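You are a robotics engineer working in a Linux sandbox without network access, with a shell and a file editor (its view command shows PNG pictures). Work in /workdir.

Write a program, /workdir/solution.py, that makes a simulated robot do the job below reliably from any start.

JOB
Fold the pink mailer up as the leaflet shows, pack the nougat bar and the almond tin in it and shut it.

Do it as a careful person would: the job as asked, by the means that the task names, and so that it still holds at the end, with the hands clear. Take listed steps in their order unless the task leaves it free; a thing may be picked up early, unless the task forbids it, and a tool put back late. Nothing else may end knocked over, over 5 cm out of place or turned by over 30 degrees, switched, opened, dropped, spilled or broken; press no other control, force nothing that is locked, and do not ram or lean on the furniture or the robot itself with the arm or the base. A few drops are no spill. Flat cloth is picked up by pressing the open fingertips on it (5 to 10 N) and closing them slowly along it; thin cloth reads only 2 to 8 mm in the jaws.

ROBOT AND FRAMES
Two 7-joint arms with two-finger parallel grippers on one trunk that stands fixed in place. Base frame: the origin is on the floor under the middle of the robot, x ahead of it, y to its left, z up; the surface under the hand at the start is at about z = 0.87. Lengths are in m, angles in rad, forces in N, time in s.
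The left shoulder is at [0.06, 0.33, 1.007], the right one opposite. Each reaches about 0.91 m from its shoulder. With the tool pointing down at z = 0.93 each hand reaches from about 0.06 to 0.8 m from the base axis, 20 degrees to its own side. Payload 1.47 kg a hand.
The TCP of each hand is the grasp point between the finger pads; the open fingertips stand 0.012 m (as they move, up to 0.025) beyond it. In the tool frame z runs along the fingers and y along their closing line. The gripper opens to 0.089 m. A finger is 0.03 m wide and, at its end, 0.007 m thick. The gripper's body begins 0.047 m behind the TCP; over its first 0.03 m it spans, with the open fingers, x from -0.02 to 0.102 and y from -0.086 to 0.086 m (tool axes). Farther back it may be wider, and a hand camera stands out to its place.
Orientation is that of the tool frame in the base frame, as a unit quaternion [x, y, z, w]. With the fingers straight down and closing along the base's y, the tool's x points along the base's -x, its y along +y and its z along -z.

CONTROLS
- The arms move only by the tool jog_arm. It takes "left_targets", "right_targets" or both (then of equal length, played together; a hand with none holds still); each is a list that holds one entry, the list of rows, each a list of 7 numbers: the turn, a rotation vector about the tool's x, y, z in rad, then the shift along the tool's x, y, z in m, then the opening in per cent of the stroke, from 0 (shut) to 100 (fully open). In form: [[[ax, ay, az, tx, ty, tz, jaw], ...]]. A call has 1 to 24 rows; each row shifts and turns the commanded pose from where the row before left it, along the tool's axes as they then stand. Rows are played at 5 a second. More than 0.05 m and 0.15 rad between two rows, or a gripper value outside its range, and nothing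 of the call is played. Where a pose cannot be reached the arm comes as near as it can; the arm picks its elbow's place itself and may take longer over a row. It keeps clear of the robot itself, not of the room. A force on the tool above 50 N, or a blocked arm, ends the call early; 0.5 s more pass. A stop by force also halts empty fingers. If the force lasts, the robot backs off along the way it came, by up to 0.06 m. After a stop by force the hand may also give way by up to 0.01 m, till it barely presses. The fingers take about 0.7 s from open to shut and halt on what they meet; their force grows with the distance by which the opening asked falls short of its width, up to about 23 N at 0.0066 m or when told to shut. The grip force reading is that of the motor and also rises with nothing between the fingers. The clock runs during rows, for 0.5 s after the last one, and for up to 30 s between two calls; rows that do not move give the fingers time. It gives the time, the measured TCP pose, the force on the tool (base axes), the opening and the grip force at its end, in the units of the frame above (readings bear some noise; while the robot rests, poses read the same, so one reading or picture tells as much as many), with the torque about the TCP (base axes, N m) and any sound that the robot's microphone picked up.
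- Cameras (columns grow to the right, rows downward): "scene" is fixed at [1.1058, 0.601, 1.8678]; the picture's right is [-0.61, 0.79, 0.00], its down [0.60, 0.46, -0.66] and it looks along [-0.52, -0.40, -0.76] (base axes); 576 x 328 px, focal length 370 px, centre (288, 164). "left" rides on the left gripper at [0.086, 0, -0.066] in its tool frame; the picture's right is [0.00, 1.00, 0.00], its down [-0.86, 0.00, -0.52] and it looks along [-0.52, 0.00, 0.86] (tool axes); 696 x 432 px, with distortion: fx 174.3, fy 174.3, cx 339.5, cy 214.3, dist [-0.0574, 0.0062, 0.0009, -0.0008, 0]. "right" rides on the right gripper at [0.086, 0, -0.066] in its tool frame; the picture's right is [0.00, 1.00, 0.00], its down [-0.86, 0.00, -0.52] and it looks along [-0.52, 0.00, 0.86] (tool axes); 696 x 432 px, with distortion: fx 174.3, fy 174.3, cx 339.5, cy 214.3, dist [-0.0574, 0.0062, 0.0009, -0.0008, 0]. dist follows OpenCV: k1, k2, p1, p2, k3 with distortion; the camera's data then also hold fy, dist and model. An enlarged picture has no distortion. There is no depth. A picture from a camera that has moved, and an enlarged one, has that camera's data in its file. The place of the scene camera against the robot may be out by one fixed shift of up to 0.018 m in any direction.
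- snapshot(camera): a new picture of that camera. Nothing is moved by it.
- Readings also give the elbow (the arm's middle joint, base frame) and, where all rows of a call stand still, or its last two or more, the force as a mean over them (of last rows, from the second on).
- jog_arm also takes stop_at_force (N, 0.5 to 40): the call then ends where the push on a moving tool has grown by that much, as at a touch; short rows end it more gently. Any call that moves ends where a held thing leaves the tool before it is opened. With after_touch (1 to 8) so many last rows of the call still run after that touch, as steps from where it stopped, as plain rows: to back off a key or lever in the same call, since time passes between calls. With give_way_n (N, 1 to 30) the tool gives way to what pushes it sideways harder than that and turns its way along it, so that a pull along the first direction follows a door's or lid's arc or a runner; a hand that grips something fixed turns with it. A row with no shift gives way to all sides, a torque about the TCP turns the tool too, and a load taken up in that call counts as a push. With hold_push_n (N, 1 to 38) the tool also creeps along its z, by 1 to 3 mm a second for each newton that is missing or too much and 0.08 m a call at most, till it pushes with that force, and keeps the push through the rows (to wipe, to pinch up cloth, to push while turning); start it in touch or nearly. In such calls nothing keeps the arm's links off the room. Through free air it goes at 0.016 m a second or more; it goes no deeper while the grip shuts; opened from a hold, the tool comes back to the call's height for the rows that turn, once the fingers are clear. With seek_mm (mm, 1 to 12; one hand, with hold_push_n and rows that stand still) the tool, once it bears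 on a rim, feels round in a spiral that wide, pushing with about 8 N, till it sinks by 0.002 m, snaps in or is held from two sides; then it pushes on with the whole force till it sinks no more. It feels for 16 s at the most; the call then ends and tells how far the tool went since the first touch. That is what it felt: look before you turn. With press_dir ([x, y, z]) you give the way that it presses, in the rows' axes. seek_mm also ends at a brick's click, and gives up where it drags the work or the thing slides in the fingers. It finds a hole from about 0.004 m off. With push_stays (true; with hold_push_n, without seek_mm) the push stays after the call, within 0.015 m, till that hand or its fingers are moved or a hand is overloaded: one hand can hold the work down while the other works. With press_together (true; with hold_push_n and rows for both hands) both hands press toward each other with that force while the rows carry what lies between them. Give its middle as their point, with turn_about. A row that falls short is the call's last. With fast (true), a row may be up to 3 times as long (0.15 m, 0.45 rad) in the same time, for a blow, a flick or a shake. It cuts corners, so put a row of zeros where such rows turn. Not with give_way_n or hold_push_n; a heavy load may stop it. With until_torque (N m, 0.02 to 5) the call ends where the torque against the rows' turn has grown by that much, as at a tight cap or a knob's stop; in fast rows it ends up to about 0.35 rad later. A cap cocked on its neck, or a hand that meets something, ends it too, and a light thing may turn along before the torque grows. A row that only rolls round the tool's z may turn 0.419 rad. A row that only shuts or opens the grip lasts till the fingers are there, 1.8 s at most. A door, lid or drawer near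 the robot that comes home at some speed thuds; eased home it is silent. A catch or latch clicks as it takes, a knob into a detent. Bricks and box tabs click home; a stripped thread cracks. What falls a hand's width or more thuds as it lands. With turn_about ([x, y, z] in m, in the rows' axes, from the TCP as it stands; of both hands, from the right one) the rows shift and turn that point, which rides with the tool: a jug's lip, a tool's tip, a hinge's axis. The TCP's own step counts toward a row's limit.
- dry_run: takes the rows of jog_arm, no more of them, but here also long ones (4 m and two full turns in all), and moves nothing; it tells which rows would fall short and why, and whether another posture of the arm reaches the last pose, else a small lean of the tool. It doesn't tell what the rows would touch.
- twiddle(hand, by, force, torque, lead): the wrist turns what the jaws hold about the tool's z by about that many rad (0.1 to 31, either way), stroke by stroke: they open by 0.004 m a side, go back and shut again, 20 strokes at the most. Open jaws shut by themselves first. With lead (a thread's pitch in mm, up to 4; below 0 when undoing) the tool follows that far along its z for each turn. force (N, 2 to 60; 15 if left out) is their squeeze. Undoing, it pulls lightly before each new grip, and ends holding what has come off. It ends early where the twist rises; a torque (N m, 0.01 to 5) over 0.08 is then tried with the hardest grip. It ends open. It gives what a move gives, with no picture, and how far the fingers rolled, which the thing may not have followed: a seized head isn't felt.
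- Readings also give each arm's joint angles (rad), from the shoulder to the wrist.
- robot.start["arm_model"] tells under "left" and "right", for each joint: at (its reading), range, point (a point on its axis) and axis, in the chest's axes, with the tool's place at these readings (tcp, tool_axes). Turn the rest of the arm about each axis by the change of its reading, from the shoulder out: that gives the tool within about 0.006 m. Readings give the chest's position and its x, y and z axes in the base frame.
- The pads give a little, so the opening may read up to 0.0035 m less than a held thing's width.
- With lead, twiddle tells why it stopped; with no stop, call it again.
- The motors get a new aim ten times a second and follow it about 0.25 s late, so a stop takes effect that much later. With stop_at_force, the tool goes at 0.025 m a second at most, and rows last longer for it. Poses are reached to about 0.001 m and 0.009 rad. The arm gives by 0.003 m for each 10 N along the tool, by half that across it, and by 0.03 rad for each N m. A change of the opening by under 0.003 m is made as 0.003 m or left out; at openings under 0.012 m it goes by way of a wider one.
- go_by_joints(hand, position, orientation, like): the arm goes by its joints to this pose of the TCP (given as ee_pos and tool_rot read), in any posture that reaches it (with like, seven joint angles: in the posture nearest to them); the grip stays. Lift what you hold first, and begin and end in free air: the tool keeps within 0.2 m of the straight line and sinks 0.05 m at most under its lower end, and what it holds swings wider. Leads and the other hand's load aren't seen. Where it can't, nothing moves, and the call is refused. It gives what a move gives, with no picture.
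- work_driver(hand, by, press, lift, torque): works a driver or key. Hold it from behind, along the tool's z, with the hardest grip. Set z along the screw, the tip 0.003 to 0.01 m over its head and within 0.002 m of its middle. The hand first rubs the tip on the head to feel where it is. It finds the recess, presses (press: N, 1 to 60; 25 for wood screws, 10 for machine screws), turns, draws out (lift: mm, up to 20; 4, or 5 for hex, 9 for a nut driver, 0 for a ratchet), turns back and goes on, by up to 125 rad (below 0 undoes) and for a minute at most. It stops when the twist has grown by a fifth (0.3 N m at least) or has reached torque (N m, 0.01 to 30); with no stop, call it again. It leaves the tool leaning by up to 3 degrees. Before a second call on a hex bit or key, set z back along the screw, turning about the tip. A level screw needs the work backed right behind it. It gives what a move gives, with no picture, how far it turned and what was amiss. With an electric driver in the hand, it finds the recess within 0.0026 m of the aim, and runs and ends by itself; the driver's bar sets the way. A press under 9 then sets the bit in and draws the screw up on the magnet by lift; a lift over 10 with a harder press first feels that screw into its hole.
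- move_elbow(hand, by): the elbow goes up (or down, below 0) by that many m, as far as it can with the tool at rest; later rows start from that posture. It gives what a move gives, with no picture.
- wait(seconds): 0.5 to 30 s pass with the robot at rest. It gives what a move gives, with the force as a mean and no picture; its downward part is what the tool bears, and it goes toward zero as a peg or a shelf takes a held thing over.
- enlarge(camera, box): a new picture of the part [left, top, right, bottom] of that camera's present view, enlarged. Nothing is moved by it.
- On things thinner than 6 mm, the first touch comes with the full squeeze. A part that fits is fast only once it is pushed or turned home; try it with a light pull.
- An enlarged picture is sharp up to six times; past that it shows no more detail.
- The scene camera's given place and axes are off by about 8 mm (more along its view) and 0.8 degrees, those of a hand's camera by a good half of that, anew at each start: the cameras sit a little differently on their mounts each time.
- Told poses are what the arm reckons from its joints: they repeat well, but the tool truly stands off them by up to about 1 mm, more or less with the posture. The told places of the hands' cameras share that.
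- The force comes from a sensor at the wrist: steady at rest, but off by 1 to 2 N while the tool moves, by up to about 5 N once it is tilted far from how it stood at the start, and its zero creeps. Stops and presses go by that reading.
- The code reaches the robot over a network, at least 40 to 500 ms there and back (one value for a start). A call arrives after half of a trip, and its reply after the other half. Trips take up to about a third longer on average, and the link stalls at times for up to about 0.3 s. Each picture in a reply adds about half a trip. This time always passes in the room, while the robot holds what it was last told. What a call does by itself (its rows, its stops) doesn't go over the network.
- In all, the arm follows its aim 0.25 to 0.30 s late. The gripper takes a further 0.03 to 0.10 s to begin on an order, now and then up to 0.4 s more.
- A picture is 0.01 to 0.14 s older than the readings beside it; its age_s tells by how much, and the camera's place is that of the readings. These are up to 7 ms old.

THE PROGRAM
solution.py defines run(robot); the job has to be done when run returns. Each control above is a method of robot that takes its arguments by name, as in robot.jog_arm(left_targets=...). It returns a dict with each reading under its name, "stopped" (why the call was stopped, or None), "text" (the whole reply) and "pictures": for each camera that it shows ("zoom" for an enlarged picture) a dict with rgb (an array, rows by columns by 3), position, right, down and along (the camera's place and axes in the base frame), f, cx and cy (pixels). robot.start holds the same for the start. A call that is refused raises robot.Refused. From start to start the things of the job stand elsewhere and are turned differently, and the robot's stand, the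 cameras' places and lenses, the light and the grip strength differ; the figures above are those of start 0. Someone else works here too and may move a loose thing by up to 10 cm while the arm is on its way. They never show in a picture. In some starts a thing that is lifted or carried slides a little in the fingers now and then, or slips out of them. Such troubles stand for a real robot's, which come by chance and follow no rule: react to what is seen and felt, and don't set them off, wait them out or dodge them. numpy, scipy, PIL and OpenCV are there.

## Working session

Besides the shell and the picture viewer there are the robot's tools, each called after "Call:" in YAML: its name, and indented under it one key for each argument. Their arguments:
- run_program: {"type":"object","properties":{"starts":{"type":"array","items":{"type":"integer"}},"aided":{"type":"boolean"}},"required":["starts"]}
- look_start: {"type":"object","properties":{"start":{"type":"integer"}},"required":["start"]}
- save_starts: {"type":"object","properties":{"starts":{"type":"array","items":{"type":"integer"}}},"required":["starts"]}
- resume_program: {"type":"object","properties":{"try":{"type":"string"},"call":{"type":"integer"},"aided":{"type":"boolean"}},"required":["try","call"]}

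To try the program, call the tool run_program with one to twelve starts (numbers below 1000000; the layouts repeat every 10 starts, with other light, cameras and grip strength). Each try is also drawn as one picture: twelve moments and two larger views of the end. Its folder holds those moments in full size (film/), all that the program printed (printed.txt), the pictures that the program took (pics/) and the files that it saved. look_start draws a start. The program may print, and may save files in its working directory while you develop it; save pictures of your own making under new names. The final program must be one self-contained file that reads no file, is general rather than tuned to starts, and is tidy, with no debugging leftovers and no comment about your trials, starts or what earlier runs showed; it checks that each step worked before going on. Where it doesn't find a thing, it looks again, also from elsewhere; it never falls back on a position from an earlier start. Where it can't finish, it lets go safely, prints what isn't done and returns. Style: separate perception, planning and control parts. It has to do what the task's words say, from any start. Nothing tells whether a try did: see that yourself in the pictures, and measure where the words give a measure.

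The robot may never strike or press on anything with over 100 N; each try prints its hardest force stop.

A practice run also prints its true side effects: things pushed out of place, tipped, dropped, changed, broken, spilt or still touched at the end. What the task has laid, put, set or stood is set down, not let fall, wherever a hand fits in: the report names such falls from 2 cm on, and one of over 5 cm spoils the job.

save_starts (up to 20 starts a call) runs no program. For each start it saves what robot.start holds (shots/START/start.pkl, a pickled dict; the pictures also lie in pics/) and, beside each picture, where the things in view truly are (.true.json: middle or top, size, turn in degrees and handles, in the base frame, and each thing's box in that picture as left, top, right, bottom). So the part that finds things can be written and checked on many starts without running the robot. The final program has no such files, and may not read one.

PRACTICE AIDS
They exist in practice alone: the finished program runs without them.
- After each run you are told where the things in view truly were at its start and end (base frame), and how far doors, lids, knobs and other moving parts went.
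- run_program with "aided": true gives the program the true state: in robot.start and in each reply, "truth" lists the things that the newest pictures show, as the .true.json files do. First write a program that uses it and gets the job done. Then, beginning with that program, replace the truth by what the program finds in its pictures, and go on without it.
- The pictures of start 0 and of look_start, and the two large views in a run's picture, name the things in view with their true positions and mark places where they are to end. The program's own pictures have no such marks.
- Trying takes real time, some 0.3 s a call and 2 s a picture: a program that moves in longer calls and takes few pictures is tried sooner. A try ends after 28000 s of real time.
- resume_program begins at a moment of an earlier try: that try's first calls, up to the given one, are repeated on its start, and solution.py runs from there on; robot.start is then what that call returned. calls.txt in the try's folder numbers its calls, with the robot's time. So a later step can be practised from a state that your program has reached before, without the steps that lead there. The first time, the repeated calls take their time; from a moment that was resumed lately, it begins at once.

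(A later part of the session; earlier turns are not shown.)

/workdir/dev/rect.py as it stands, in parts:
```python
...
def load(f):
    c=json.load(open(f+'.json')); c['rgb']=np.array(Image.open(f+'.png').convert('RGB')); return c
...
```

Call:
run_program:
  starts: [50,51,52,53,54,55,56,57,58,59]
  aided: false

```text
start 50: the program ran to its end; ended at 900 s after 420 calls; force stops 0; side effects: none; picture: runs/060_start50/film.png
truly, at the start (base frame, m): pink mailer middle [0.603, 0.062, 0.871], turned 165.0 degrees; nougat bar middle [0.662, -0.239, 0.879], turned 75.0 degrees; pink mailer inside top [0.602, 0.059, 0.873], turned 165.0 degrees; almond tin middle [0.64, 0.388, 0.88], turned 77.0 degrees; mailer leaflet middle [0.446, 0.559, 1.003], turned 84.0 degrees
truly, at the end (base frame, m): pink mailer middle [0.477, -0.074, 0.871], turned 99.0 degrees; almond tin middle [0.457, -0.077, 0.883], turned 98.0 degrees; pink mailer right wall top middle [0.463, 0.01, 0.934], turned to 92.3 degrees (shut 90.0, open 0.0); pink mailer left wall top middle [0.49, -0.158, 0.934], turned to 93.0 degrees (shut 90.0, open 0.0); pink mailer right outer wall middle [0.463, 0.013, 0.903], turned to 89.6 degrees (shut 90.0, open 0.0); pink mailer right lid wing middle [0.464, 0.001, 0.909], turned to 91.0 degrees (shut 90.0, open 0.0); pink mailer right inner wall middle [0.464, 0.006, 0.903], turned to 87.0 degrees (shut 90.0, open 0.0); pink mailer right front ear middle [0.495, 0.015, 0.902], turned to 89.6 degrees (shut 90.0, open 0.0); pink mailer left outer wall middle [0.491, -0.161, 0.903], turned to 89.6 degrees (shut 90.0, open 0.0); pink mailer left lid wing middle [0.488, -0.15, 0.909], turned to 89.8 degrees (shut 90.0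, open 0.0); pink mailer left inner wall middle [0.489, -0.154, 0.903], turned to 86.4 degrees (shut 90.0, open 0.0); pink mailer lid middle [0.476, -0.074, 0.932], turned to 91.2 degrees (shut 90.0, open 0.0); pink mailer back wall middle [0.421, -0.083, 0.903], turned to 91.2 degrees (shut 90.0, open 0.0); pink mailer tuck flap middle [0.53, -0.065, 0.902], turned to 88.4 degrees (shut 90.0, open 0.0); pink mailer front wall middle [0.533, -0.065, 0.903], turned to 89.2 degrees (shut 90.0, open 0.0)
truly, parts that move: pink mailer tuck flap turns from 90 (shut) to 0 (open) degrees: 0 at the start, 0 to 115.7 on the way, 88.4 at the end; pink mailer right lid wing turns from 90 (shut) to 0 (open) degrees: 0 at the start, 0 to 160.5 on the way, 91 at the end; pink mailer lid turns from 90 (shut) to 0 (open) degrees: 0 at the start, -69.2 to 91.2 on the way, 91.2 at the end; pink mailer left lid wing turns from 90 (shut) to 0 (open) degrees: 0 at the start, 0 to 162.5 on the way, 89.8 at the end; pink mailer right inner wall turns from 90 (shut) to 0 (open) degrees: -0 at the start, -0 to 109.8 on the way, 87 at the end; pink mailer right wall top turns from 90 (shut) to 0 (open) degrees: -0 at the start, -0 to 98.3 on the way, 92.3 at the end; pink mailer right outer wall turns from 90 (shut) to 0 (open) degrees: 0 at the start, 0 to 90.5 on the way, 89.6 at the end; pink mailer right front ear turns from 90 (shut) to 0 (open) degrees: 0 at the start, -24.6 to 157.8 on the way, 89.6 at the end
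pack the almond tin: stopped in row 16 (left hand): the held thing left the tool; the commanded pose is now the measured one
The mailer is folded, packed and shut.

start 51: the program ran to its end; ended at 943 s after 446 calls; force stops 0; side effects: none; picture: runs/060_start51/film.png
truly, at the start (base frame, m): pink mailer middle [0.524, 0.031, 0.871], turned 9.0 degrees; nougat bar middle [0.583, -0.24, 0.879], turned 17.0 degrees; pink mailer inside top [0.524, 0.035, 0.873], turned 9.0 degrees; almond tin middle [0.583, 0.416, 0.88], turned 118.0 degrees; mailer leaflet middle [0.418, 0.545, 1.003], turned 94.0 degrees; pink mailer left front ear middle [0.43, -0.072, 0.871], turned to 0.0 degrees (shut 90.0, open 0.0); pink mailer left wall top middle [0.372, 0.006, 0.871], turned to -0.0 degrees (shut 90.0, open 0.0); pink mailer left inner wall middle [0.338, 0.0, 0.871], turned to -0.0 degrees (shut 90.0, open 0.0); pink mailer left outer wall middle [0.406, 0.011, 0.871], turned to 0.0 degrees (shut 90.0, open 0.0); pink mailer front wall middle [0.539, -0.056, 0.871], turned to -0.0 degrees (shut 90.0, open 0.0); pink mailer left back ear middle [0.402, 0.099, 0.871], turned to 0.0 degrees (shut 90.0, open 0.0); pink mailer back wall middle [0.51, 0.118, 0.871], turned to -0.0 degrees (shut 90.0, open 0.0); pink mailer right front ear middle [0.647, -0.037, 0.871], turned to 0.0 degrees (shut 90.0, open 0.0); pink mailer left lid wing middle [0.397, 0.187, 0.871], turned to 0.0 degrees (shut 90.0, open 0.0); pink mailer right outer wall middle [0.643, 0.05, 0.871], turned to 0.0 degrees (shut 90.0, open 0.0)
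truly, at the end (base frame, m): pink mailer middle [0.485, -0.074, 0.871], turned 99.0 degrees; almond tin middle [0.464, -0.078, 0.883], turned 127.0 degrees; pink mailer right wall top middle [0.471, 0.01, 0.934], turned to 92.9 degrees (shut 90.0, open 0.0); pink mailer left wall top middle [0.498, -0.158, 0.934], turned to 92.0 degrees (shut 90.0, open 0.0); pink mailer right outer wall middle [0.47, 0.013, 0.903], turned to 89.6 degrees (shut 90.0, open 0.0); pink mailer right lid wing middle [0.471, 0.002, 0.909], turned to 90.1 degrees (shut 90.0, open 0.0); pink mailer right inner wall middle [0.472, 0.006, 0.903], turned to 86.5 degrees (shut 90.0, open 0.0); pink mailer right front ear middle [0.502, 0.015, 0.902], turned to 89.7 degrees (shut 90.0, open 0.0); pink mailer left outer wall middle [0.499, -0.161, 0.903], turned to 89.6 degrees (shut 90.0, open 0.0); pink mailer left lid wing middle [0.496, -0.151, 0.909], turned to 89.3 degrees (shut 90.0, open 0.0); pink mailer left inner wall middle [0.498, -0.154, 0.903], turned to 87.3 degrees (shut 90.0, open 0.0); pink mailer lid middle [0.484, -0.074, 0.932], turned to 91.2 degrees (shut 90.0, open 0.0); pink mailer back wall middle [0.429, -0.083, 0.903], turned to 91.2 degrees (shut 90.0, open 0.0); pink mailer tuck flap middle [0.538, -0.065, 0.902], turned to 88.4 degrees (shut 90.0, open 0.0); pink mailer front wall middle [0.541, -0.065, 0.903], turned to 89.2 degrees (shut 90.0, open 0.0)
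truly, parts that move: pink mailer left front ear turns from 90 (shut) to 0 (open) degrees: 0 at the start, -25.9 to 158.1 on the way, 89.5 at the end; pink mailer left wall top turns from 90 (shut) to 0 (open) degrees: -0 at the start, -0 to 93.3 on the way, 92 at the end; pink mailer left inner wall turns from 90 (shut) to 0 (open) degrees: -0 at the start, -0 to 110.8 on the way, 87.3 at the end; pink mailer left outer wall turns from 90 (shut) to 0 (open) degrees: 0 at the start, 0 to 90.4 on the way, 89.6 at the end; pink mailer front wall turns from 90 (shut) to 0 (open) degrees: -0 at the start, -0 to 145.8 on the way, 89.2 at the end; pink mailer left back ear turns from 90 (shut) to 0 (open) degrees: 0 at the start, -55.6 to 152.8 on the way, 89.5 at the end; pink mailer back wall turns from 90 (shut) to 0 (open) degrees: -0 at the start, -0 to 154.1 on the way, 91.2 at the end; pink mailer right front ear turns from 90 (shut) to 0 (open) degrees: 0 at the start, -25.9 to 156.1 on the way, 89.7 at the end
The mailer is folded, packed and shut.

start 52: the program ran to its end; ended at 949 s after 410 calls; force stops 0; side effects: none; picture: runs/060_start52/film.png
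truly, at the start (base frame, m): pink mailer middle [0.581, -0.102, 0.871], turned -49.0 degrees; nougat bar middle [0.625, -0.327, 0.879], turned -94.0 degrees; pink mailer inside top [0.584, -0.099, 0.873], turned -49.0 degrees; almond tin middle [0.66, 0.272, 0.88], turned 107.0 degrees; mailer leaflet middle [0.483, 0.416, 1.003], turned 91.0 degrees; pink mailer left front ear middle [0.444, -0.075, 0.871], turned to 0.0 degrees (shut 90.0, open 0.0); pink mailer front wall middle [0.515, -0.159, 0.871], turned to -0.0 degrees (shut 90.0, open 0.0); pink mailer left outer wall middle [0.503, -0.011, 0.871], turned to 0.0 degrees (shut 90.0, open 0.0); pink mailer left wall top middle [0.48, 0.016, 0.871], turned to -0.0 degrees (shut 90.0, open 0.0); pink mailer right front ear middle [0.587, -0.242, 0.871], turned to 0.0 degrees (shut 90.0, open 0.0); pink mailer left inner wall middle [0.458, 0.042, 0.871], turned to -0.0 degrees (shut 90.0, open 0.0); pink mailer right outer wall middle [0.66, -0.193, 0.871], turned to 0.0 degrees (shut 90.0, open 0.0); pink mailer left back ear middle [0.575, 0.038, 0.871], turned to 0.0 degrees (shut 90.0, open 0.0)
truly, at the end (base frame, m): pink mailer middle [0.479, -0.077, 0.871], turned 99.0 degrees; pink mailer inside top [0.475, -0.077, 0.873], turned 99.0 degrees; almond tin middle [0.459, -0.08, 0.883], turned 116.0 degrees; pink mailer right wall top middle [0.465, 0.008, 0.934], turned to 92.8 degrees (shut 90.0, open 0.0); pink mailer left wall top middle [0.493, -0.161, 0.934], turned to 92.7 degrees (shut 90.0, open 0.0); pink mailer right lid wing middle [0.465, -0.001, 0.909], turned to 89.5 degrees (shut 90.0, open 0.0); pink mailer right outer wall middle [0.464, 0.011, 0.903], turned to 89.6 degrees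 (shut 90.0, open 0.0); pink mailer right inner wall middle [0.466, 0.004, 0.903], turned to 86.5 degrees (shut 90.0, open 0.0); pink mailer right front ear middle [0.496, 0.013, 0.902], turned to 89.6 degrees (shut 90.0, open 0.0); pink mailer left outer wall middle [0.494, -0.164, 0.903], turned to 89.6 degrees (shut 90.0, open 0.0); pink mailer left lid wing middle [0.491, -0.152, 0.909], turned to 92.3 degrees (shut 90.0, open 0.0); pink mailer left inner wall middle [0.492, -0.157, 0.903], turned to 86.7 degrees (shut 90.0, open 0.0); pink mailer lid middle [0.479, -0.077, 0.932], turned to 91.3 degrees (shut 90.0, open 0.0); pink mailer back wall middle [0.424, -0.086, 0.903], turned to 91.1 degrees (shut 90.0, open 0.0); mailer leaflet middle [0.483, 0.416, 1.003], turned 91.0 degrees; pink mailer tuck flap middle [0.532, -0.068, 0.902], turned to 88.3 degrees (shut 90.0, open 0.0)
truly, parts that move: pink mailer left front ear turns from 90 (shut) to 0 (open) degrees: 0 at the start, -26.9 to 159.4 on the way, 89.5 at the end; pink mailer front wall turns from 90 (shut) to 0 (open) degrees: -0 at the start, -0 to 146.1 on the way, 89.2 at the end; pink mailer left outer wall turns from 90 (shut) to 0 (open) degrees: 0 at the start, 0 to 90.5 on the way, 89.6 at the end; pink mailer left wall top turns from 90 (shut) to 0 (open) degrees: -0 at the start, -0 to 93.5 on the way, 92.7 at the end; pink mailer right front ear turns from 90 (shut) to 0 (open) degrees: 0 at the start, -26.9 to 158.1 on the way, 89.6 at the end; pink mailer left inner wall turns from 90 (shut) to 0 (open) degrees: -0 at the start, -0 to 114 on the way, 86.7 at the end; pink mailer right outer wall turns from 90 (shut) to 0 (open) degrees: 0 at the start, 0 to 90.5 on the way, 89.6 at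 the end; pink mailer left back ear turns from 90 (shut) to 0 (open) degrees: 0 at the start, -46.1 to 151.7 on the way, 89.5 at the end
The mailer is folded, packed and shut.

start 53: the program ran to its end; ended at 1061 s after 435 calls; force stops 0; side effects: none; picture: runs/060_start53/film.png
truly, at the start (base frame, m): pink mailer middle [0.621, -0.038, 0.871], turned 68.0 degrees; nougat bar middle [0.64, -0.449, 0.879], turned 168.0 degrees; pink mailer inside top [0.618, -0.037, 0.873], turned 68.0 degrees; almond tin middle [0.658, 0.26, 0.88], turned 90.0 degrees; mailer leaflet middle [0.455, 0.443, 1.003], turned 87.0 degrees; pink mailer left lid wing middle [0.422, -0.064, 0.871], turned to 0.0 degrees (shut 90.0, open 0.0); pink mailer left back ear middle [0.499, -0.107, 0.871], turned to 0.0 degrees (shut 90.0, open 0.0); pink mailer left inner wall middle [0.549, -0.213, 0.871], turned to -0.0 degrees (shut 90.0, open 0.0); pink mailer left wall top middle [0.562, -0.182, 0.871], turned to -0.0 degrees (shut 90.0, open 0.0); pink mailer left outer wall middle [0.576, -0.149, 0.871], turned to 0.0 degrees (shut 90.0, open 0.0); pink mailer lid middle [0.46, 0.028, 0.871], turned to 0.0 degrees (shut 90.0, open 0.0); pink mailer tuck flap middle [0.384, 0.06, 0.871], turned to 0.0 degrees (shut 90.0, open 0.0); pink mailer back wall middle [0.54, -0.005, 0.871], turned to -0.0 degrees (shut 90.0, open 0.0)
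truly, at the end (base frame, m): pink mailer middle [0.484, -0.074, 0.871], turned 98.0 degrees; pink mailer inside top [0.48, -0.075, 0.873], turned 98.0 degrees; almond tin middle [0.463, -0.077, 0.883], turned 98.0 degrees; pink mailer right wall top middle [0.472, 0.01, 0.934], turned to 92.8 degrees (shut 90.0, open 0.0); pink mailer left wall top middle [0.495, -0.159, 0.934], turned to 91.7 degrees (shut 90.0, open 0.0); pink mailer right outer wall middle [0.472, 0.014, 0.903], turned to 89.6 degrees (shut 90.0, open 0.0); pink mailer right lid wing middle [0.472, 0.001, 0.909], turned to 92.8 degrees (shut 90.0, open 0.0); pink mailer right inner wall middle [0.473, 0.006, 0.903], turned to 86.5 degrees (shut 90.0, open 0.0); pink mailer right front ear middle [0.504, 0.014, 0.902], turned to 89.7 degrees (shut 90.0, open 0.0); pink mailer left outer wall middle [0.496, -0.162, 0.903], turned to 89.6 degrees (shut 90.0, open 0.0); pink mailer left lid wing middle [0.493, -0.15, 0.909], turned to 91.0 degrees (shut 90.0, open 0.0); pink mailer left inner wall middle [0.495, -0.155, 0.903], turned to 87.7 degrees (shut 90.0, open 0.0); pink mailer lid middle [0.483, -0.074, 0.932], turned to 91.3 degrees (shut 90.0, open 0.0); pink mailer back wall middle [0.428, -0.082, 0.903], turned to 91.1 degrees (shut 90.0, open 0.0); pink mailer tuck flap middle [0.537, -0.067, 0.902], turned to 88.3 degrees (shut 90.0, open 0.0); pink mailer front wall middle [0.54, -0.066, 0.903], turned to 89.3 degrees (shut 90.0, open 0.0)
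truly, parts that move: pink mailer left lid wing turns from 90 (shut) to 0 (open) degrees: 0 at the start, 0 to 154.4 on the way, 91 at the end; pink mailer left back ear turns from 90 (shut) to 0 (open) degrees: 0 at the start, -61.1 to 150.7 on the way, 89.5 at the end; pink mailer left inner wall turns from 90 (shut) to 0 (open) degrees: -0 at the start, -0 to 109.4 on the way, 87.7 at the end; pink mailer left wall top turns from 90 (shut) to 0 (open) degrees: -0 at the start, -0 to 97.8 on the way, 91.7 at the end; pink mailer left outer wall turns from 90 (shut) to 0 (open) degrees: 0 at the start, 0 to 90.4 on the way, 89.6 at the end; pink mailer lid turns from 90 (shut) to 0 (open) degrees: 0 at the start, -68.1 to 91.3 on the way, 91.3 at the end; pink mailer tuck flap turns from 90 (shut) to 0 (open) degrees: 0 at the start, 0 to 116.5 on the way, 88.3 at the end; pink mailer back wall turns from 90 (shut) to 0 (open) degrees: -0 at the start, -0 to 155.8 on the way, 91.1 at the end
The mailer is folded, packed and shut.

start 54: the program ran to its end; ended at 998 s after 439 calls; force stops 0; side effects: none; picture: runs/060_start54/film.png
truly, at the start (base frame, m): pink mailer middle [0.517, 0.129, 0.871], turned 162.0 degrees; nougat bar middle [0.671, -0.126, 0.879], turned 48.0 degrees; pink mailer inside top [0.516, 0.125, 0.873], turned 162.0 degrees; almond tin middle [0.689, 0.443, 0.88], turned 57.0 degrees; mailer leaflet middle [0.439, 0.618, 1.003], turned 88.0 degrees; pink mailer tuck flap middle [0.439, -0.116, 0.871], turned to 0.0 degrees (shut 90.0, open 0.0); pink mailer right lid wing middle [0.368, -0.007, 0.871], turned to 0.0 degrees (shut 90.0, open 0.0); pink mailer lid middle [0.464, -0.037, 0.871], turned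 to 0.0 degrees (shut 90.0, open 0.0); pink mailer right back ear middle [0.386, 0.08, 0.871], turned to -0.0 degrees (shut 90.0, open 0.0); pink mailer back wall middle [0.49, 0.045, 0.871], turned to -0.0 degrees (shut 90.0, open 0.0); pink mailer left lid wing middle [0.56, -0.068, 0.871], turned to 0.0 degrees (shut 90.0, open 0.0); pink mailer left back ear middle [0.596, 0.013, 0.871], turned to 0.0 degrees (shut 90.0, open 0.0); pink mailer right outer wall middle [0.403, 0.165, 0.871], turned to 0.0 degrees (shut 90.0, open 0.0); pink mailer right wall top middle [0.369, 0.176, 0.871], turned to -0.0 degrees (shut 90.0, open 0.0); pink mailer right inner wall middle [0.337, 0.186, 0.871], turned to -0.0 degrees (shut 90.0, open 0.0)
truly, at the end (base frame, m): pink mailer middle [0.485, -0.075, 0.871], turned 100.0 degrees; pink mailer inside top [0.481, -0.076, 0.873], turned 100.0 degrees; almond tin middle [0.464, -0.08, 0.883], turned 66.0 degrees; pink mailer right wall top middle [0.47, 0.009, 0.934], turned to 92.8 degrees (shut 90.0, open 0.0); pink mailer left wall top middle [0.5, -0.159, 0.934], turned to 92.8 degrees (shut 90.0, open 0.0); pink mailer right outer wall middle [0.47, 0.012, 0.903], turned to 89.6 degrees (shut 90.0, open 0.0); pink mailer right lid wing middle [0.471, 0.0, 0.909], turned to 91.0 degrees (shut 90.0, open 0.0); pink mailer right inner wall middle [0.471, 0.005, 0.903], turned to 86.5 degrees (shut 90.0, open 0.0); pink mailer right front ear middle [0.502, 0.014, 0.902], turned to 89.7 degrees (shut 90.0, open 0.0); pink mailer left outer wall middle [0.501, -0.162, 0.903], turned to 89.6 degrees (shut 90.0, open 0.0); pink mailer left lid wing middle [0.498, -0.151, 0.909], turned to 90.2 degrees (shut 90.0, open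 0.0); pink mailer left inner wall middle [0.5, -0.155, 0.903], turned to 86.5 degrees (shut 90.0, open 0.0); pink mailer lid middle [0.485, -0.075, 0.932], turned to 91.2 degrees (shut 90.0, open 0.0); pink mailer back wall middle [0.43, -0.085, 0.903], turned to 91.2 degrees (shut 90.0, open 0.0); pink mailer tuck flap middle [0.538, -0.066, 0.902], turned to 88.4 degrees (shut 90.0, open 0.0); pink mailer front wall middle [0.541, -0.065, 0.903], turned to 89.2 degrees (shut 90.0, open 0.0)
truly, parts that move: pink mailer tuck flap turns from 90 (shut) to 0 (open) degrees: 0 at the start, 0 to 115.3 on the way, 88.4 at the end; pink mailer right lid wing turns from 90 (shut) to 0 (open) degrees: 0 at the start, 0 to 154.8 on the way, 91 at the end; pink mailer lid turns from 90 (shut) to 0 (open) degrees: 0 at the start, -68.9 to 91.2 on the way, 91.2 at the end; pink mailer right back ear turns from 90 (shut) to 0 (open) degrees: -0 at the start, -62.8 to 158.4 on the way, 89.9 at the end; pink mailer back wall turns from 90 (shut) to 0 (open) degrees: -0 at the start, -0 to 156.3 on the way, 91.2 at the end; pink mailer left lid wing turns from 90 (shut) to 0 (open) degrees: 0 at the start, 0 to 154.2 on the way, 90.2 at the end; pink mailer left back ear turns from 90 (shut) to 0 (open) degrees: 0 at the start, -62.8 to 151.5 on the way, 89.5 at the end; pink mailer right outer wall turns from 90 (shut) to 0 (open) degrees: 0 at the start, 0 to 90.5 on the way, 89.6 at the end
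The mailer is folded, packed and shut.

start 55: the program ran to its end; ended at 1015 s after 408 calls; force stops 0; side effects: none; picture: runs/060_start55/film.png
truly, at the start (base frame, m): pink mailer middle [0.554, 0.05, 0.871], turned 154.0 degrees; nougat bar middle [0.573, -0.273, 0.879], turned -9.0 degrees; pink mailer inside top [0.552, 0.047, 0.873], turned 154.0 degrees; almond tin middle [0.632, 0.357, 0.88], turned 90.0 degrees; mailer leaflet middle [0.422, 0.569, 1.003], turned 81.0 degrees
truly, at the end (base frame, m): pink mailer middle [0.476, -0.075, 0.871], turned 99.0 degrees; pink mailer inside top [0.472, -0.075, 0.873], turned 99.0 degrees; almond tin middle [0.455, -0.078, 0.883], turned 100.0 degrees; pink mailer right wall top middle [0.462, 0.009, 0.934], turned to 92.8 degrees (shut 90.0, open 0.0); pink mailer left wall top middle [0.49, -0.159, 0.934], turned to 91.8 degrees (shut 90.0, open 0.0); pink mailer right lid wing middle [0.462, 0.001, 0.909], turned to 90.2 degrees (shut 90.0, open 0.0); pink mailer right outer wall middle [0.462, 0.013, 0.903], turned to 89.6 degrees (shut 90.0, open 0.0); pink mailer right inner wall middle [0.463, 0.006, 0.903], turned to 86.5 degrees (shut 90.0, open 0.0); pink mailer right front ear middle [0.494, 0.014, 0.902], turned to 89.6 degrees (shut 90.0, open 0.0); pink mailer left outer wall middle [0.49, -0.162, 0.903], turned to 89.6 degrees (shut 90.0, open 0.0); pink mailer left lid wing middle [0.487, -0.151, 0.909], turned to 89.9 degrees (shut 90.0, open 0.0); pink mailer left inner wall middle [0.489, -0.155, 0.903], turned to 87.6 degrees (shut 90.0, open 0.0); pink mailer lid middle [0.475, -0.075, 0.932], turned to 91.3 degrees (shut 90.0, open 0.0); pink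 mailer back wall middle [0.421, -0.084, 0.903], turned to 91.1 degrees (shut 90.0, open 0.0); pink mailer tuck flap middle [0.529, -0.066, 0.902], turned to 88.3 degrees (shut 90.0, open 0.0); pink mailer front wall middle [0.532, -0.066, 0.903], turned to 89.3 degrees (shut 90.0, open 0.0)
truly, parts that move: pink mailer tuck flap turns from 90 (shut) to 0 (open) degrees: 0 at the start, 0 to 116.1 on the way, 88.3 at the end; pink mailer left lid wing turns from 90 (shut) to 0 (open) degrees: 0 at the start, 0 to 163.7 on the way, 89.9 at the end; pink mailer lid turns from 90 (shut) to 0 (open) degrees: 0 at the start, -68.3 to 91.3 on the way, 91.3 at the end; pink mailer right lid wing turns from 90 (shut) to 0 (open) degrees: 0 at the start, 0 to 158.2 on the way, 90.2 at the end; pink mailer right inner wall turns from 90 (shut) to 0 (open) degrees: -0 at the start, -0 to 112.9 on the way, 86.5 at the end; pink mailer right wall top turns from 90 (shut) to 0 (open) degrees: -0 at the start, -0 to 99.2 on the way, 92.8 at the end; pink mailer right outer wall turns from 90 (shut) to 0 (open) degrees: 0 at the start, 0 to 90.5 on the way, 89.6 at the end; pink mailer right front ear turns from 90 (shut) to 0 (open) degrees: 0 at the start, -26.9 to 156.4 on the way, 89.6 at the end
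The mailer is folded, packed and shut.

start 56: the program ran to its end; ended at 1007 s after 465 calls; force stops 0; side effects: none; picture: runs/060_start56/film.png
truly, at the start (base frame, m): pink mailer middle [0.578, -0.003, 0.871], turned 42.0 degrees; nougat bar middle [0.605, -0.338, 0.879], turned 13.0 degrees; pink mailer inside top [0.575, -0.001, 0.873], turned 42.0 degrees; almond tin middle [0.597, 0.3, 0.88], turned 79.0 degrees; mailer leaflet middle [0.436, 0.475, 1.003], turned 88.0 degrees; pink mailer left inner wall middle [0.438, -0.131, 0.871], turned to -0.0 degrees (shut 90.0, open 0.0); pink mailer left wall top middle [0.463, -0.108, 0.871], turned to -0.0 degrees (shut 90.0, open 0.0); pink mailer left outer wall middle [0.489, -0.084, 0.871], turned to 0.0 degrees (shut 90.0, open 0.0); pink mailer left front ear middle [0.555, -0.142, 0.871], turned to 0.0 degrees (shut 90.0, open 0.0); pink mailer left back ear middle [0.438, -0.014, 0.871], turned to 0.0 degrees (shut 90.0, open 0.0)
truly, at the end (base frame, m): pink mailer middle [0.481, -0.073, 0.871], turned 101.0 degrees; pink mailer inside top [0.477, -0.074, 0.873], turned 101.0 degrees; almond tin middle [0.459, -0.077, 0.883], turned 89.0 degrees; pink mailer right wall top middle [0.465, 0.011, 0.934], turned to 92.9 degrees (shut 90.0, open 0.0); pink mailer right outer wall middle [0.464, 0.014, 0.903], turned to 89.6 degrees (shut 90.0, open 0.0); pink mailer right lid wing middle [0.466, 0.002, 0.909], turned to 91.0 degrees (shut 90.0, open 0.0); pink mailer left wall top middle [0.496, -0.157, 0.934], turned to 92.9 degrees (shut 90.0, open 0.0); pink mailer right inner wall middle [0.466, 0.007, 0.903], turned to 86.4 degrees (shut 90.0, open 0.0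); pink mailer right front ear middle [0.496, 0.017, 0.902], turned to 89.9 degrees (shut 90.0, open 0.0); pink mailer left outer wall middle [0.497, -0.16, 0.903], turned to 89.6 degrees (shut 90.0, open 0.0); pink mailer left lid wing middle [0.494, -0.149, 0.909], turned to 90.2 degrees (shut 90.0, open 0.0); pink mailer lid middle [0.48, -0.073, 0.932], turned to 91.2 degrees (shut 90.0, open 0.0); pink mailer left inner wall middle [0.496, -0.153, 0.903], turned to 86.4 degrees (shut 90.0, open 0.0); pink mailer back wall middle [0.426, -0.083, 0.903], turned to 91.2 degrees (shut 90.0, open 0.0); pink mailer tuck flap middle [0.534, -0.063, 0.902], turned to 88.4 degrees (shut 90.0, open 0.0); pink mailer front wall middle [0.537, -0.062, 0.903], turned to 89.2 degrees (shut 90.0, open 0.0)
truly, parts that move: pink mailer left inner wall turns from 90 (shut) to 0 (open) degrees: -0 at the start, -0 to 109.5 on the way, 86.4 at the end; pink mailer left wall top turns from 90 (shut) to 0 (open) degrees: -0 at the start, -0 to 98.6 on the way, 92.9 at the end; pink mailer left outer wall turns from 90 (shut) to 0 (open) degrees: 0 at the start, 0 to 90.4 on the way, 89.6 at the end; pink mailer left front ear turns from 90 (shut) to 0 (open) degrees: 0 at the start, -24.7 to 159.7 on the way, 89.5 at the end; pink mailer left back ear turns from 90 (shut) to 0 (open) degrees: 0 at the start, -67.2 to 152.6 on the way, 89.5 at the end; pink mailer tuck flap turns from 90 (shut) to 0 (open) degrees: 0 at the start, 0 to 115.7 on the way, 88.4 at the end; pink mailer lid turns from 90 (shut) to 0 (open) degrees: 0 at the start, -70.4 to 91.2 on the way, 91.2 at the end; pink mailer left lid wing turns from 90 (shut) to 0 (open) degrees: 0 at the start, 0 to 160.7 on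 the way, 90.2 at the end
The mailer is folded, packed and shut.

start 57: the program ran to its end; ended at 1063 s after 498 calls; force stops 0; side effects: none; picture: runs/060_start57/film.png
truly, at the start (base frame, m): pink mailer middle [0.576, 0.013, 0.871], turned -4.0 degrees; nougat bar middle [0.618, -0.272, 0.879], turned -21.0 degrees; pink mailer inside top [0.576, 0.017, 0.873], turned -4.0 degrees; almond tin middle [0.587, 0.368, 0.88], turned 84.0 degrees; pink mailer left back ear middle [0.472, 0.107, 0.871], turned to 0.0 degrees (shut 90.0, open 0.0); pink mailer left inner wall middle [0.387, 0.026, 0.871], turned to -0.0 degrees (shut 90.0, open 0.0); pink mailer left lid wing middle [0.488, 0.194, 0.871], turned to 0.0 degrees (shut 90.0, open 0.0); pink mailer left wall top middle [0.422, 0.024, 0.871], turned to -0.0 degrees (shut 90.0, open 0.0); pink mailer left outer wall middle [0.456, 0.021, 0.871], turned to 0.0 degrees (shut 90.0, open 0.0); pink mailer back wall middle [0.582, 0.101, 0.871], turned to -0.0 degrees (shut 90.0, open 0.0); pink mailer lid middle [0.588, 0.187, 0.871], turned to 0.0 degrees (shut 90.0, open 0.0); pink mailer left front ear middle [0.46, -0.066, 0.871], turned to 0.0 degrees (shut 90.0, open 0.0); pink mailer tuck flap middle [0.594, 0.269, 0.871], turned to 0.0 degrees (shut 90.0, open 0.0); pink mailer front wall middle [0.57, -0.075, 0.871], turned to -0.0 degrees (shut 90.0, open 0.0); pink mailer right lid wing middle [0.688, 0.18, 0.871], turned to 0.0 degrees (shut 90.0, open 0.0); pink mailer right back ear middle [0.692, 0.091, 0.871], turned to -0.0 degrees (shut 90.0, open 0.0)
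truly, at the end (base frame, m): pink mailer middle [0.486, -0.08, 0.871], turned 99.0 degrees; almond tin middle [0.464, -0.084, 0.883], turned 77.0 degrees; pink mailer right wall top middle [0.473, 0.004, 0.934], turned to 92.8 degrees (shut 90.0, open 0.0); pink mailer left wall top middle [0.5, -0.164, 0.934], turned to 92.7 degrees (shut 90.0, open 0.0); pink mailer right outer wall middle [0.472, 0.008, 0.903], turned to 89.6 degrees (shut 90.0, open 0.0); pink mailer right lid wing middle [0.473, -0.005, 0.909], turned to 92.9 degrees (shut 90.0, open 0.0); pink mailer right inner wall middle [0.473, 0.001, 0.903], turned to 86.5 degrees (shut 90.0, open 0.0); pink mailer right front ear middle [0.504, 0.009, 0.902], turned to 89.7 degrees (shut 90.0, open 0.0); pink mailer left outer wall middle [0.5, -0.167, 0.903], turned to 89.6 degrees (shut 90.0, open 0.0); pink mailer left lid wing middle [0.497, -0.155, 0.909], turned to 91.7 degrees (shut 90.0, open 0.0); pink mailer left inner wall middle [0.499, -0.16, 0.903], turned to 86.6 degrees (shut 90.0, open 0.0); pink mailer lid middle [0.486, -0.08, 0.932], turned to 91.4 degrees (shut 90.0, open 0.0); pink mailer back wall middle [0.431, -0.089, 0.903], turned to 90.9 degrees (shut 90.0, open 0.0); pink mailer tuck flap middle [0.539, -0.071, 0.902], turned to 88.1 degrees (shut 90.0, open 0.0); pink mailer front wall middle [0.542, -0.071, 0.903], turned to 89.4 degrees (shut 90.0, open 0.0)
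truly, parts that move: pink mailer left back ear turns from 90 (shut) to 0 (open) degrees: 0 at the start, -58.4 to 150.7 on the way, 89.5 at the end; pink mailer left inner wall turns from 90 (shut) to 0 (open) degrees: -0 at the start, -0 to 110.6 on the way, 86.6 at the end; pink mailer left lid wing turns from 90 (shut) to 0 (open) degrees: 0 at the start, 0 to 158.1 on the way, 91.7 at the end; pink mailer left wall top turns from 90 (shut) to 0 (open) degrees: -0 at the start, -0 to 94.9 on the way, 92.7 at the end; pink mailer left outer wall turns from 90 (shut) to 0 (open) degrees: 0 at the start, 0 to 90.5 on the way, 89.6 at the end; pink mailer back wall turns from 90 (shut) to 0 (open) degrees: -0 at the start, -0 to 155 on the way, 90.9 at the end; pink mailer lid turns from 90 (shut) to 0 (open) degrees: 0 at the start, -67.8 to 91.5 on the way, 91.4 at the end; pink mailer left front ear turns from 90 (shut) to 0 (open) degrees: 0 at the start, -24.9 to 160.9 on the way, 89.5 at the end
move the bar aside: stopped in row 7 (right hand): the held thing left the tool; the commanded pose is now the measured one
pack the almond tin: stopped in row 9 (left hand): the held thing left the tool; the commanded pose is now the measured one
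pack the almond tin: something is in the way of the left hand
pack the almond tin: stopped in row 9 (left hand): the held thing left the tool; the commanded pose is now the measured one
The mailer is folded, packed and shut.

start 58: the program ran to its end; ended at 1021 s after 466 calls; force stops 0; side effects: none; picture: runs/060_start58/film.png
truly, at the start (base frame, m): pink mailer middle [0.637, -0.024, 0.871], turned 55.0 degrees; nougat bar middle [0.709, -0.371, 0.879], turned -71.0 degrees; pink mailer inside top [0.634, -0.022, 0.873], turned 55.0 degrees; almond tin middle [0.688, 0.252, 0.88], turned 126.0 degrees; mailer leaflet middle [0.501, 0.497, 1.003], turned 90.0 degrees
truly, at the end (base frame, m): pink mailer middle [0.483, -0.075, 0.871], turned 99.0 degrees; pink mailer inside top [0.479, -0.076, 0.873], turned 99.0 degrees; almond tin middle [0.46, -0.079, 0.883], turned 134.0 degrees; pink mailer right wall top middle [0.469, 0.009, 0.934], turned to 92.8 degrees (shut 90.0, open 0.0); pink mailer left wall top middle [0.497, -0.159, 0.934], turned to 92.7 degrees (shut 90.0, open 0.0); pink mailer right lid wing middle [0.469, 0.001, 0.909], turned to 89.8 degrees (shut 90.0, open 0.0); pink mailer right outer wall middle [0.468, 0.012, 0.903], turned to 89.6 degrees (shut 90.0, open 0.0); pink mailer right inner wall middle [0.47, 0.005, 0.903], turned to 86.5 degrees (shut 90.0, open 0.0); pink mailer right front ear middle [0.5, 0.014, 0.902], turned to 89.6 degrees (shut 90.0, open 0.0); pink mailer left outer wall middle [0.497, -0.162, 0.903], turned to 89.6 degrees (shut 90.0, open 0.0); pink mailer left lid wing middle [0.494, -0.15, 0.909], turned to 92.0 degrees (shut 90.0, open 0.0); pink mailer left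 inner wall middle [0.496, -0.155, 0.903], turned to 86.6 degrees (shut 90.0, open 0.0); pink mailer lid middle [0.483, -0.075, 0.932], turned to 91.2 degrees (shut 90.0, open 0.0); pink mailer back wall middle [0.428, -0.084, 0.903], turned to 91.2 degrees (shut 90.0, open 0.0); pink mailer tuck flap middle [0.536, -0.066, 0.902], turned to 88.4 degrees (shut 90.0, open 0.0); pink mailer front wall middle [0.539, -0.066, 0.903], turned to 89.2 degrees (shut 90.0, open 0.0)
truly, parts that move: pink mailer left inner wall turns from 90 (shut) to 0 (open) degrees: -0 at the start, -0 to 111.9 on the way, 86.6 at the end; pink mailer left wall top turns from 90 (shut) to 0 (open) degrees: -0 at the start, -0 to 93.9 on the way, 92.7 at the end; pink mailer left outer wall turns from 90 (shut) to 0 (open) degrees: 0 at the start, 0 to 90.4 on the way, 89.6 at the end; pink mailer left front ear turns from 90 (shut) to 0 (open) degrees: 0 at the start, -23.4 to 157.5 on the way, 89.5 at the end; pink mailer left back ear turns from 90 (shut) to 0 (open) degrees: 0 at the start, -48 to 150 on the way, 89.5 at the end; pink mailer tuck flap turns from 90 (shut) to 0 (open) degrees: 0 at the start, 0 to 115.3 on the way, 88.4 at the end; pink mailer lid turns from 90 (shut) to 0 (open) degrees: 0 at the start, -64.4 to 91.2 on the way, 91.2 at the end; pink mailer left lid wing turns from 90 (shut) to 0 (open) degrees: 0 at the start, 0 to 159.5 on the way, 92 at the end
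move the bar aside: something is in the way of the right hand
The mailer is folded, packed and shut.

start 59: the program ran to its end; ended at 1017 s after 447 calls; force stops 0; side effects: none; picture: runs/060_start59/film.png
truly, at the start (base frame, m): pink mailer middle [0.571, 0.084, 0.871], turned 49.0 degrees; nougat bar middle [0.597, -0.204, 0.879], turned 16.0 degrees; pink mailer inside top [0.568, 0.087, 0.873], turned 49.0 degrees; almond tin middle [0.635, 0.418, 0.88], turned 90.0 degrees; mailer leaflet middle [0.43, 0.594, 1.003], turned 93.0 degrees; pink mailer left inner wall middle [0.447, -0.058, 0.871], turned to -0.0 degrees (shut 90.0, open 0.0); pink mailer left wall top middle [0.469, -0.032, 0.871], turned to -0.0 degrees (shut 90.0, open 0.0); pink mailer left outer wall middle [0.492, -0.006, 0.871], turned to 0.0 degrees (shut 90.0, open 0.0); pink mailer left back ear middle [0.434, 0.059, 0.871], turned to 0.0 degrees (shut 90.0, open 0.0); pink mailer left front ear middle [0.564, -0.055, 0.871], turned to 0.0 degrees (shut 90.0, open 0.0); pink mailer left lid wing middle [0.374, 0.124, 0.871], turned to 0.0 degrees (shut 90.0, open 0.0); pink mailer back wall middle [0.505, 0.143, 0.871], turned to -0.0 degrees (shut 90.0, open 0.0); pink mailer front wall middle [0.637, 0.027, 0.871], turned to -0.0 degrees (shut 90.0, open 0.0); pink mailer lid middle [0.44, 0.199, 0.871], turned to 0.0 degrees (shut 90.0, open 0.0)
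truly, at the end (base frame, m): pink mailer middle [0.481, -0.076, 0.871], turned 99.0 degrees; pink mailer inside top [0.477, -0.077, 0.873], turned 99.0 degrees; almond tin middle [0.46, -0.08, 0.883], turned 99.0 degrees; pink mailer right wall top middle [0.468, 0.008, 0.934], turned to 92.3 degrees (shut 90.0, open 0.0); pink mailer left wall top middle [0.494, -0.16, 0.934], turned to 91.0 degrees (shut 90.0, open 0.0); pink mailer right outer wall middle [0.467, 0.012, 0.903], turned to 89.6 degrees (shut 90.0, open 0.0); pink mailer right lid wing middle [0.468, -0.001, 0.909], turned to 91.4 degrees (shut 90.0, open 0.0); pink mailer right inner wall middle [0.468, 0.004, 0.903], turned to 87.0 degrees (shut 90.0, open 0.0); pink mailer right front ear middle [0.499, 0.013, 0.902], turned to 89.5 degrees (shut 90.0, open 0.0); pink mailer left outer wall middle [0.495, -0.163, 0.903], turned to 89.6 degrees (shut 90.0, open 0.0); pink mailer left lid wing middle [0.492, -0.152, 0.909], turned to 91.3 degrees (shut 90.0, open 0.0); pink mailer left inner wall middle [0.494, -0.156, 0.903], turned to 88.3 degrees (shut 90.0, open 0.0); pink mailer lid middle [0.481, -0.076, 0.932], turned to 91.2 degrees (shut 90.0, open 0.0); pink mailer back wall middle [0.426, -0.085, 0.903], turned to 91.2 degrees (shut 90.0, open 0.0); pink mailer tuck flap middle [0.534, -0.068, 0.902], turned to 88.4 degrees (shut 90.0, open 0.0); pink mailer front wall middle [0.537, -0.067, 0.903], turned to 89.2 degrees (shut 90.0, open 0.0)
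truly, parts that move: pink mailer left inner wall turns from 90 (shut) to 0 (open) degrees: -0 at the start, -0 to 113 on the way, 88.3 at the end; pink mailer left wall top turns from 90 (shut) to 0 (open) degrees: -0 at the start, -0 to 92.3 on the way, 91 at the end; pink mailer left outer wall turns from 90 (shut) to 0 (open) degrees: 0 at the start, 0 to 90.5 on the way, 89.6 at the end; pink mailer left back ear turns from 90 (shut) to 0 (open) degrees: 0 at the start, -48.2 to 150.8 on the way, 89.5 at the end; pink mailer left front ear turns from 90 (shut) to 0 (open) degrees: 0 at the start, -24.9 to 160.1 on the way, 89.5 at the end; pink mailer left lid wing turns from 90 (shut) to 0 (open) degrees: 0 at the start, 0 to 161.4 on the way, 91.3 at the end; pink mailer back wall turns from 90 (shut) to 0 (open) degrees: -0 at the start, -0 to 152.1 on the way, 91.2 at the end; pink mailer front wall turns from 90 (shut) to 0 (open) degrees: -0 at the start, -0 to 145.4 on the way, 89.2 at the end
The mailer is folded, packed and shut.
```

```bash
cd /workdir; ls runs/060_start57 runs/060_start57/film; ls runs/060_start57/pics 2>/dev/null | wc -l; ls runs/060_start57/pics | tail -40 | tr '\n' ' '; grep -nE "left the tool|thud|leant|changed by as much" runs/060_start57/calls.txt | cut -c1-160 | tail -20; sed -n 1,3p runs/060_start57/calls.txt | cut -c1-200; for d in runs/060_start5?; do echo $d $(grep -ciE "thud|leant|crack" $d/calls.txt); done | tr '\n' ';'
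```

```text
runs/060_start57:
calls.txt
film
film.png
pics
printed.txt
solution.py

runs/060_start57/film:
00_0s.png
01_35s.png
02_70s.png
03_121s.png
04_172s.png
05_246s.png
06_348s.png
07_486s.png
08_647s.png
09_797s.png
10_931s.png
11_1063s.png
280
480_zoom.json 480_zoom.png 481_left.json 481_left.png 483_zoom.json 483_zoom.png 487_left.json 487_left.png 493_zoom.json 493_zoom.png 494_zoom.json 494_zoom.png 495_left.json 495_left.png 497_zoom.json 497_zoom.png 501_left.json 501_left.png 504_zoom.json 504_zoom.png 509_zoom.json 509_zoom.png 511_zoom.json 511_zoom.png 512_zoom.json 512_zoom.png 514_zoom.json 514_zoom.png 517_zoom.json 517_zoom.png 528_zoom.json 528_zoom.png 537_zoom.json 537_zoom.png 553_zoom.json 553_zoom.png 555_zoom.json 555_zoom.png 556_zoom.json 556_zoom.png 1 1.1 s jog_arm
2 4.8 s go_by_joints
3 5.7 s jog_arm
runs/060_start50 0;runs/060_start51 0;runs/060_start52 0;runs/060_start53 0;runs/060_start54 0;runs/060_start55 0;runs/060_start56 0;runs/060_start57 0;runs/060_start58 0;runs/060_start59 0;
```

View /workdir/runs/060_start57/film.png

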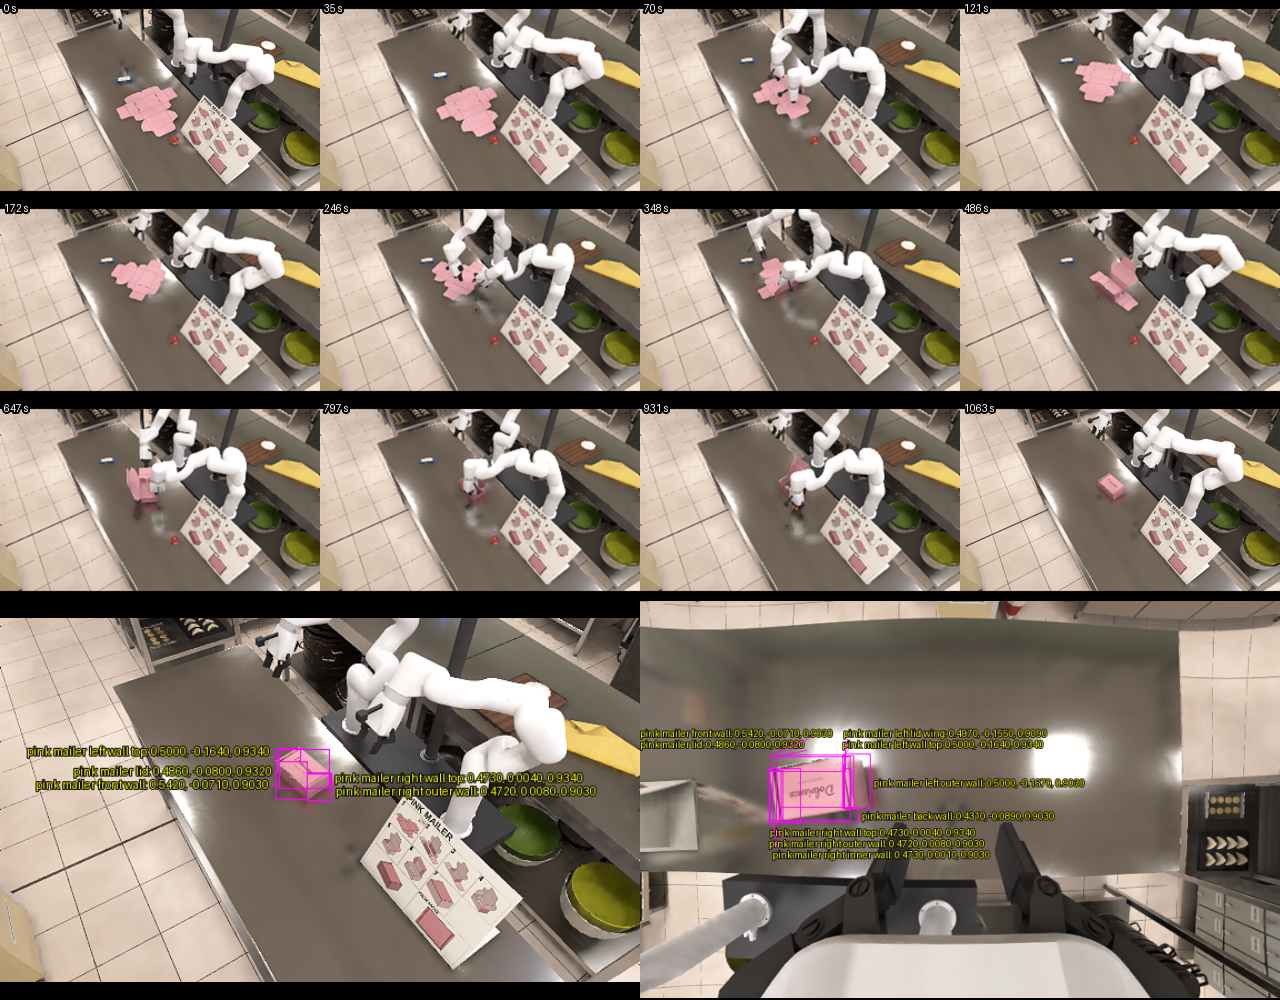

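```bash
cd /workdir; cat > dev/mont.py <<'E'
import glob, json, sys, cv2, numpy as np
tiles = []
for d in sorted(glob.glob(f'/workdir/runs/{sys.argv[1]}_start*')):
    best = None
    for f in sorted(glob.glob(d + '/pics/*_zoom.json')):
        j = json.load(open(f)); p = np.array(j['position'])
        if 0.38 < p[0] < 0.56 and 0.0 < p[1] < 0.06 and 1.0 < p[2] < 1.09: best = f
    im = cv2.imread(best[:-4] + 'png') if best else np.zeros((10, 10, 3), np.uint8)
    im = cv2.resize(im, (250, 250)); cv2.putText(im, d[-2:] + ' ' + (best[-13:-10] if best else '-'), (4, 20), 0, 0.6, (0, 255, 255), 2); tiles.append(im)
tiles += [np.zeros_like(tiles[0])] * (-len(tiles) % 5)
cv2.imwrite('/tmp/m.png', np.vstack([np.hstack(tiles[i:i + 5]) for i in range(0, len(tiles), 5)]))
E
python3 dev/mont.py 060
```

```text
(no output)
```

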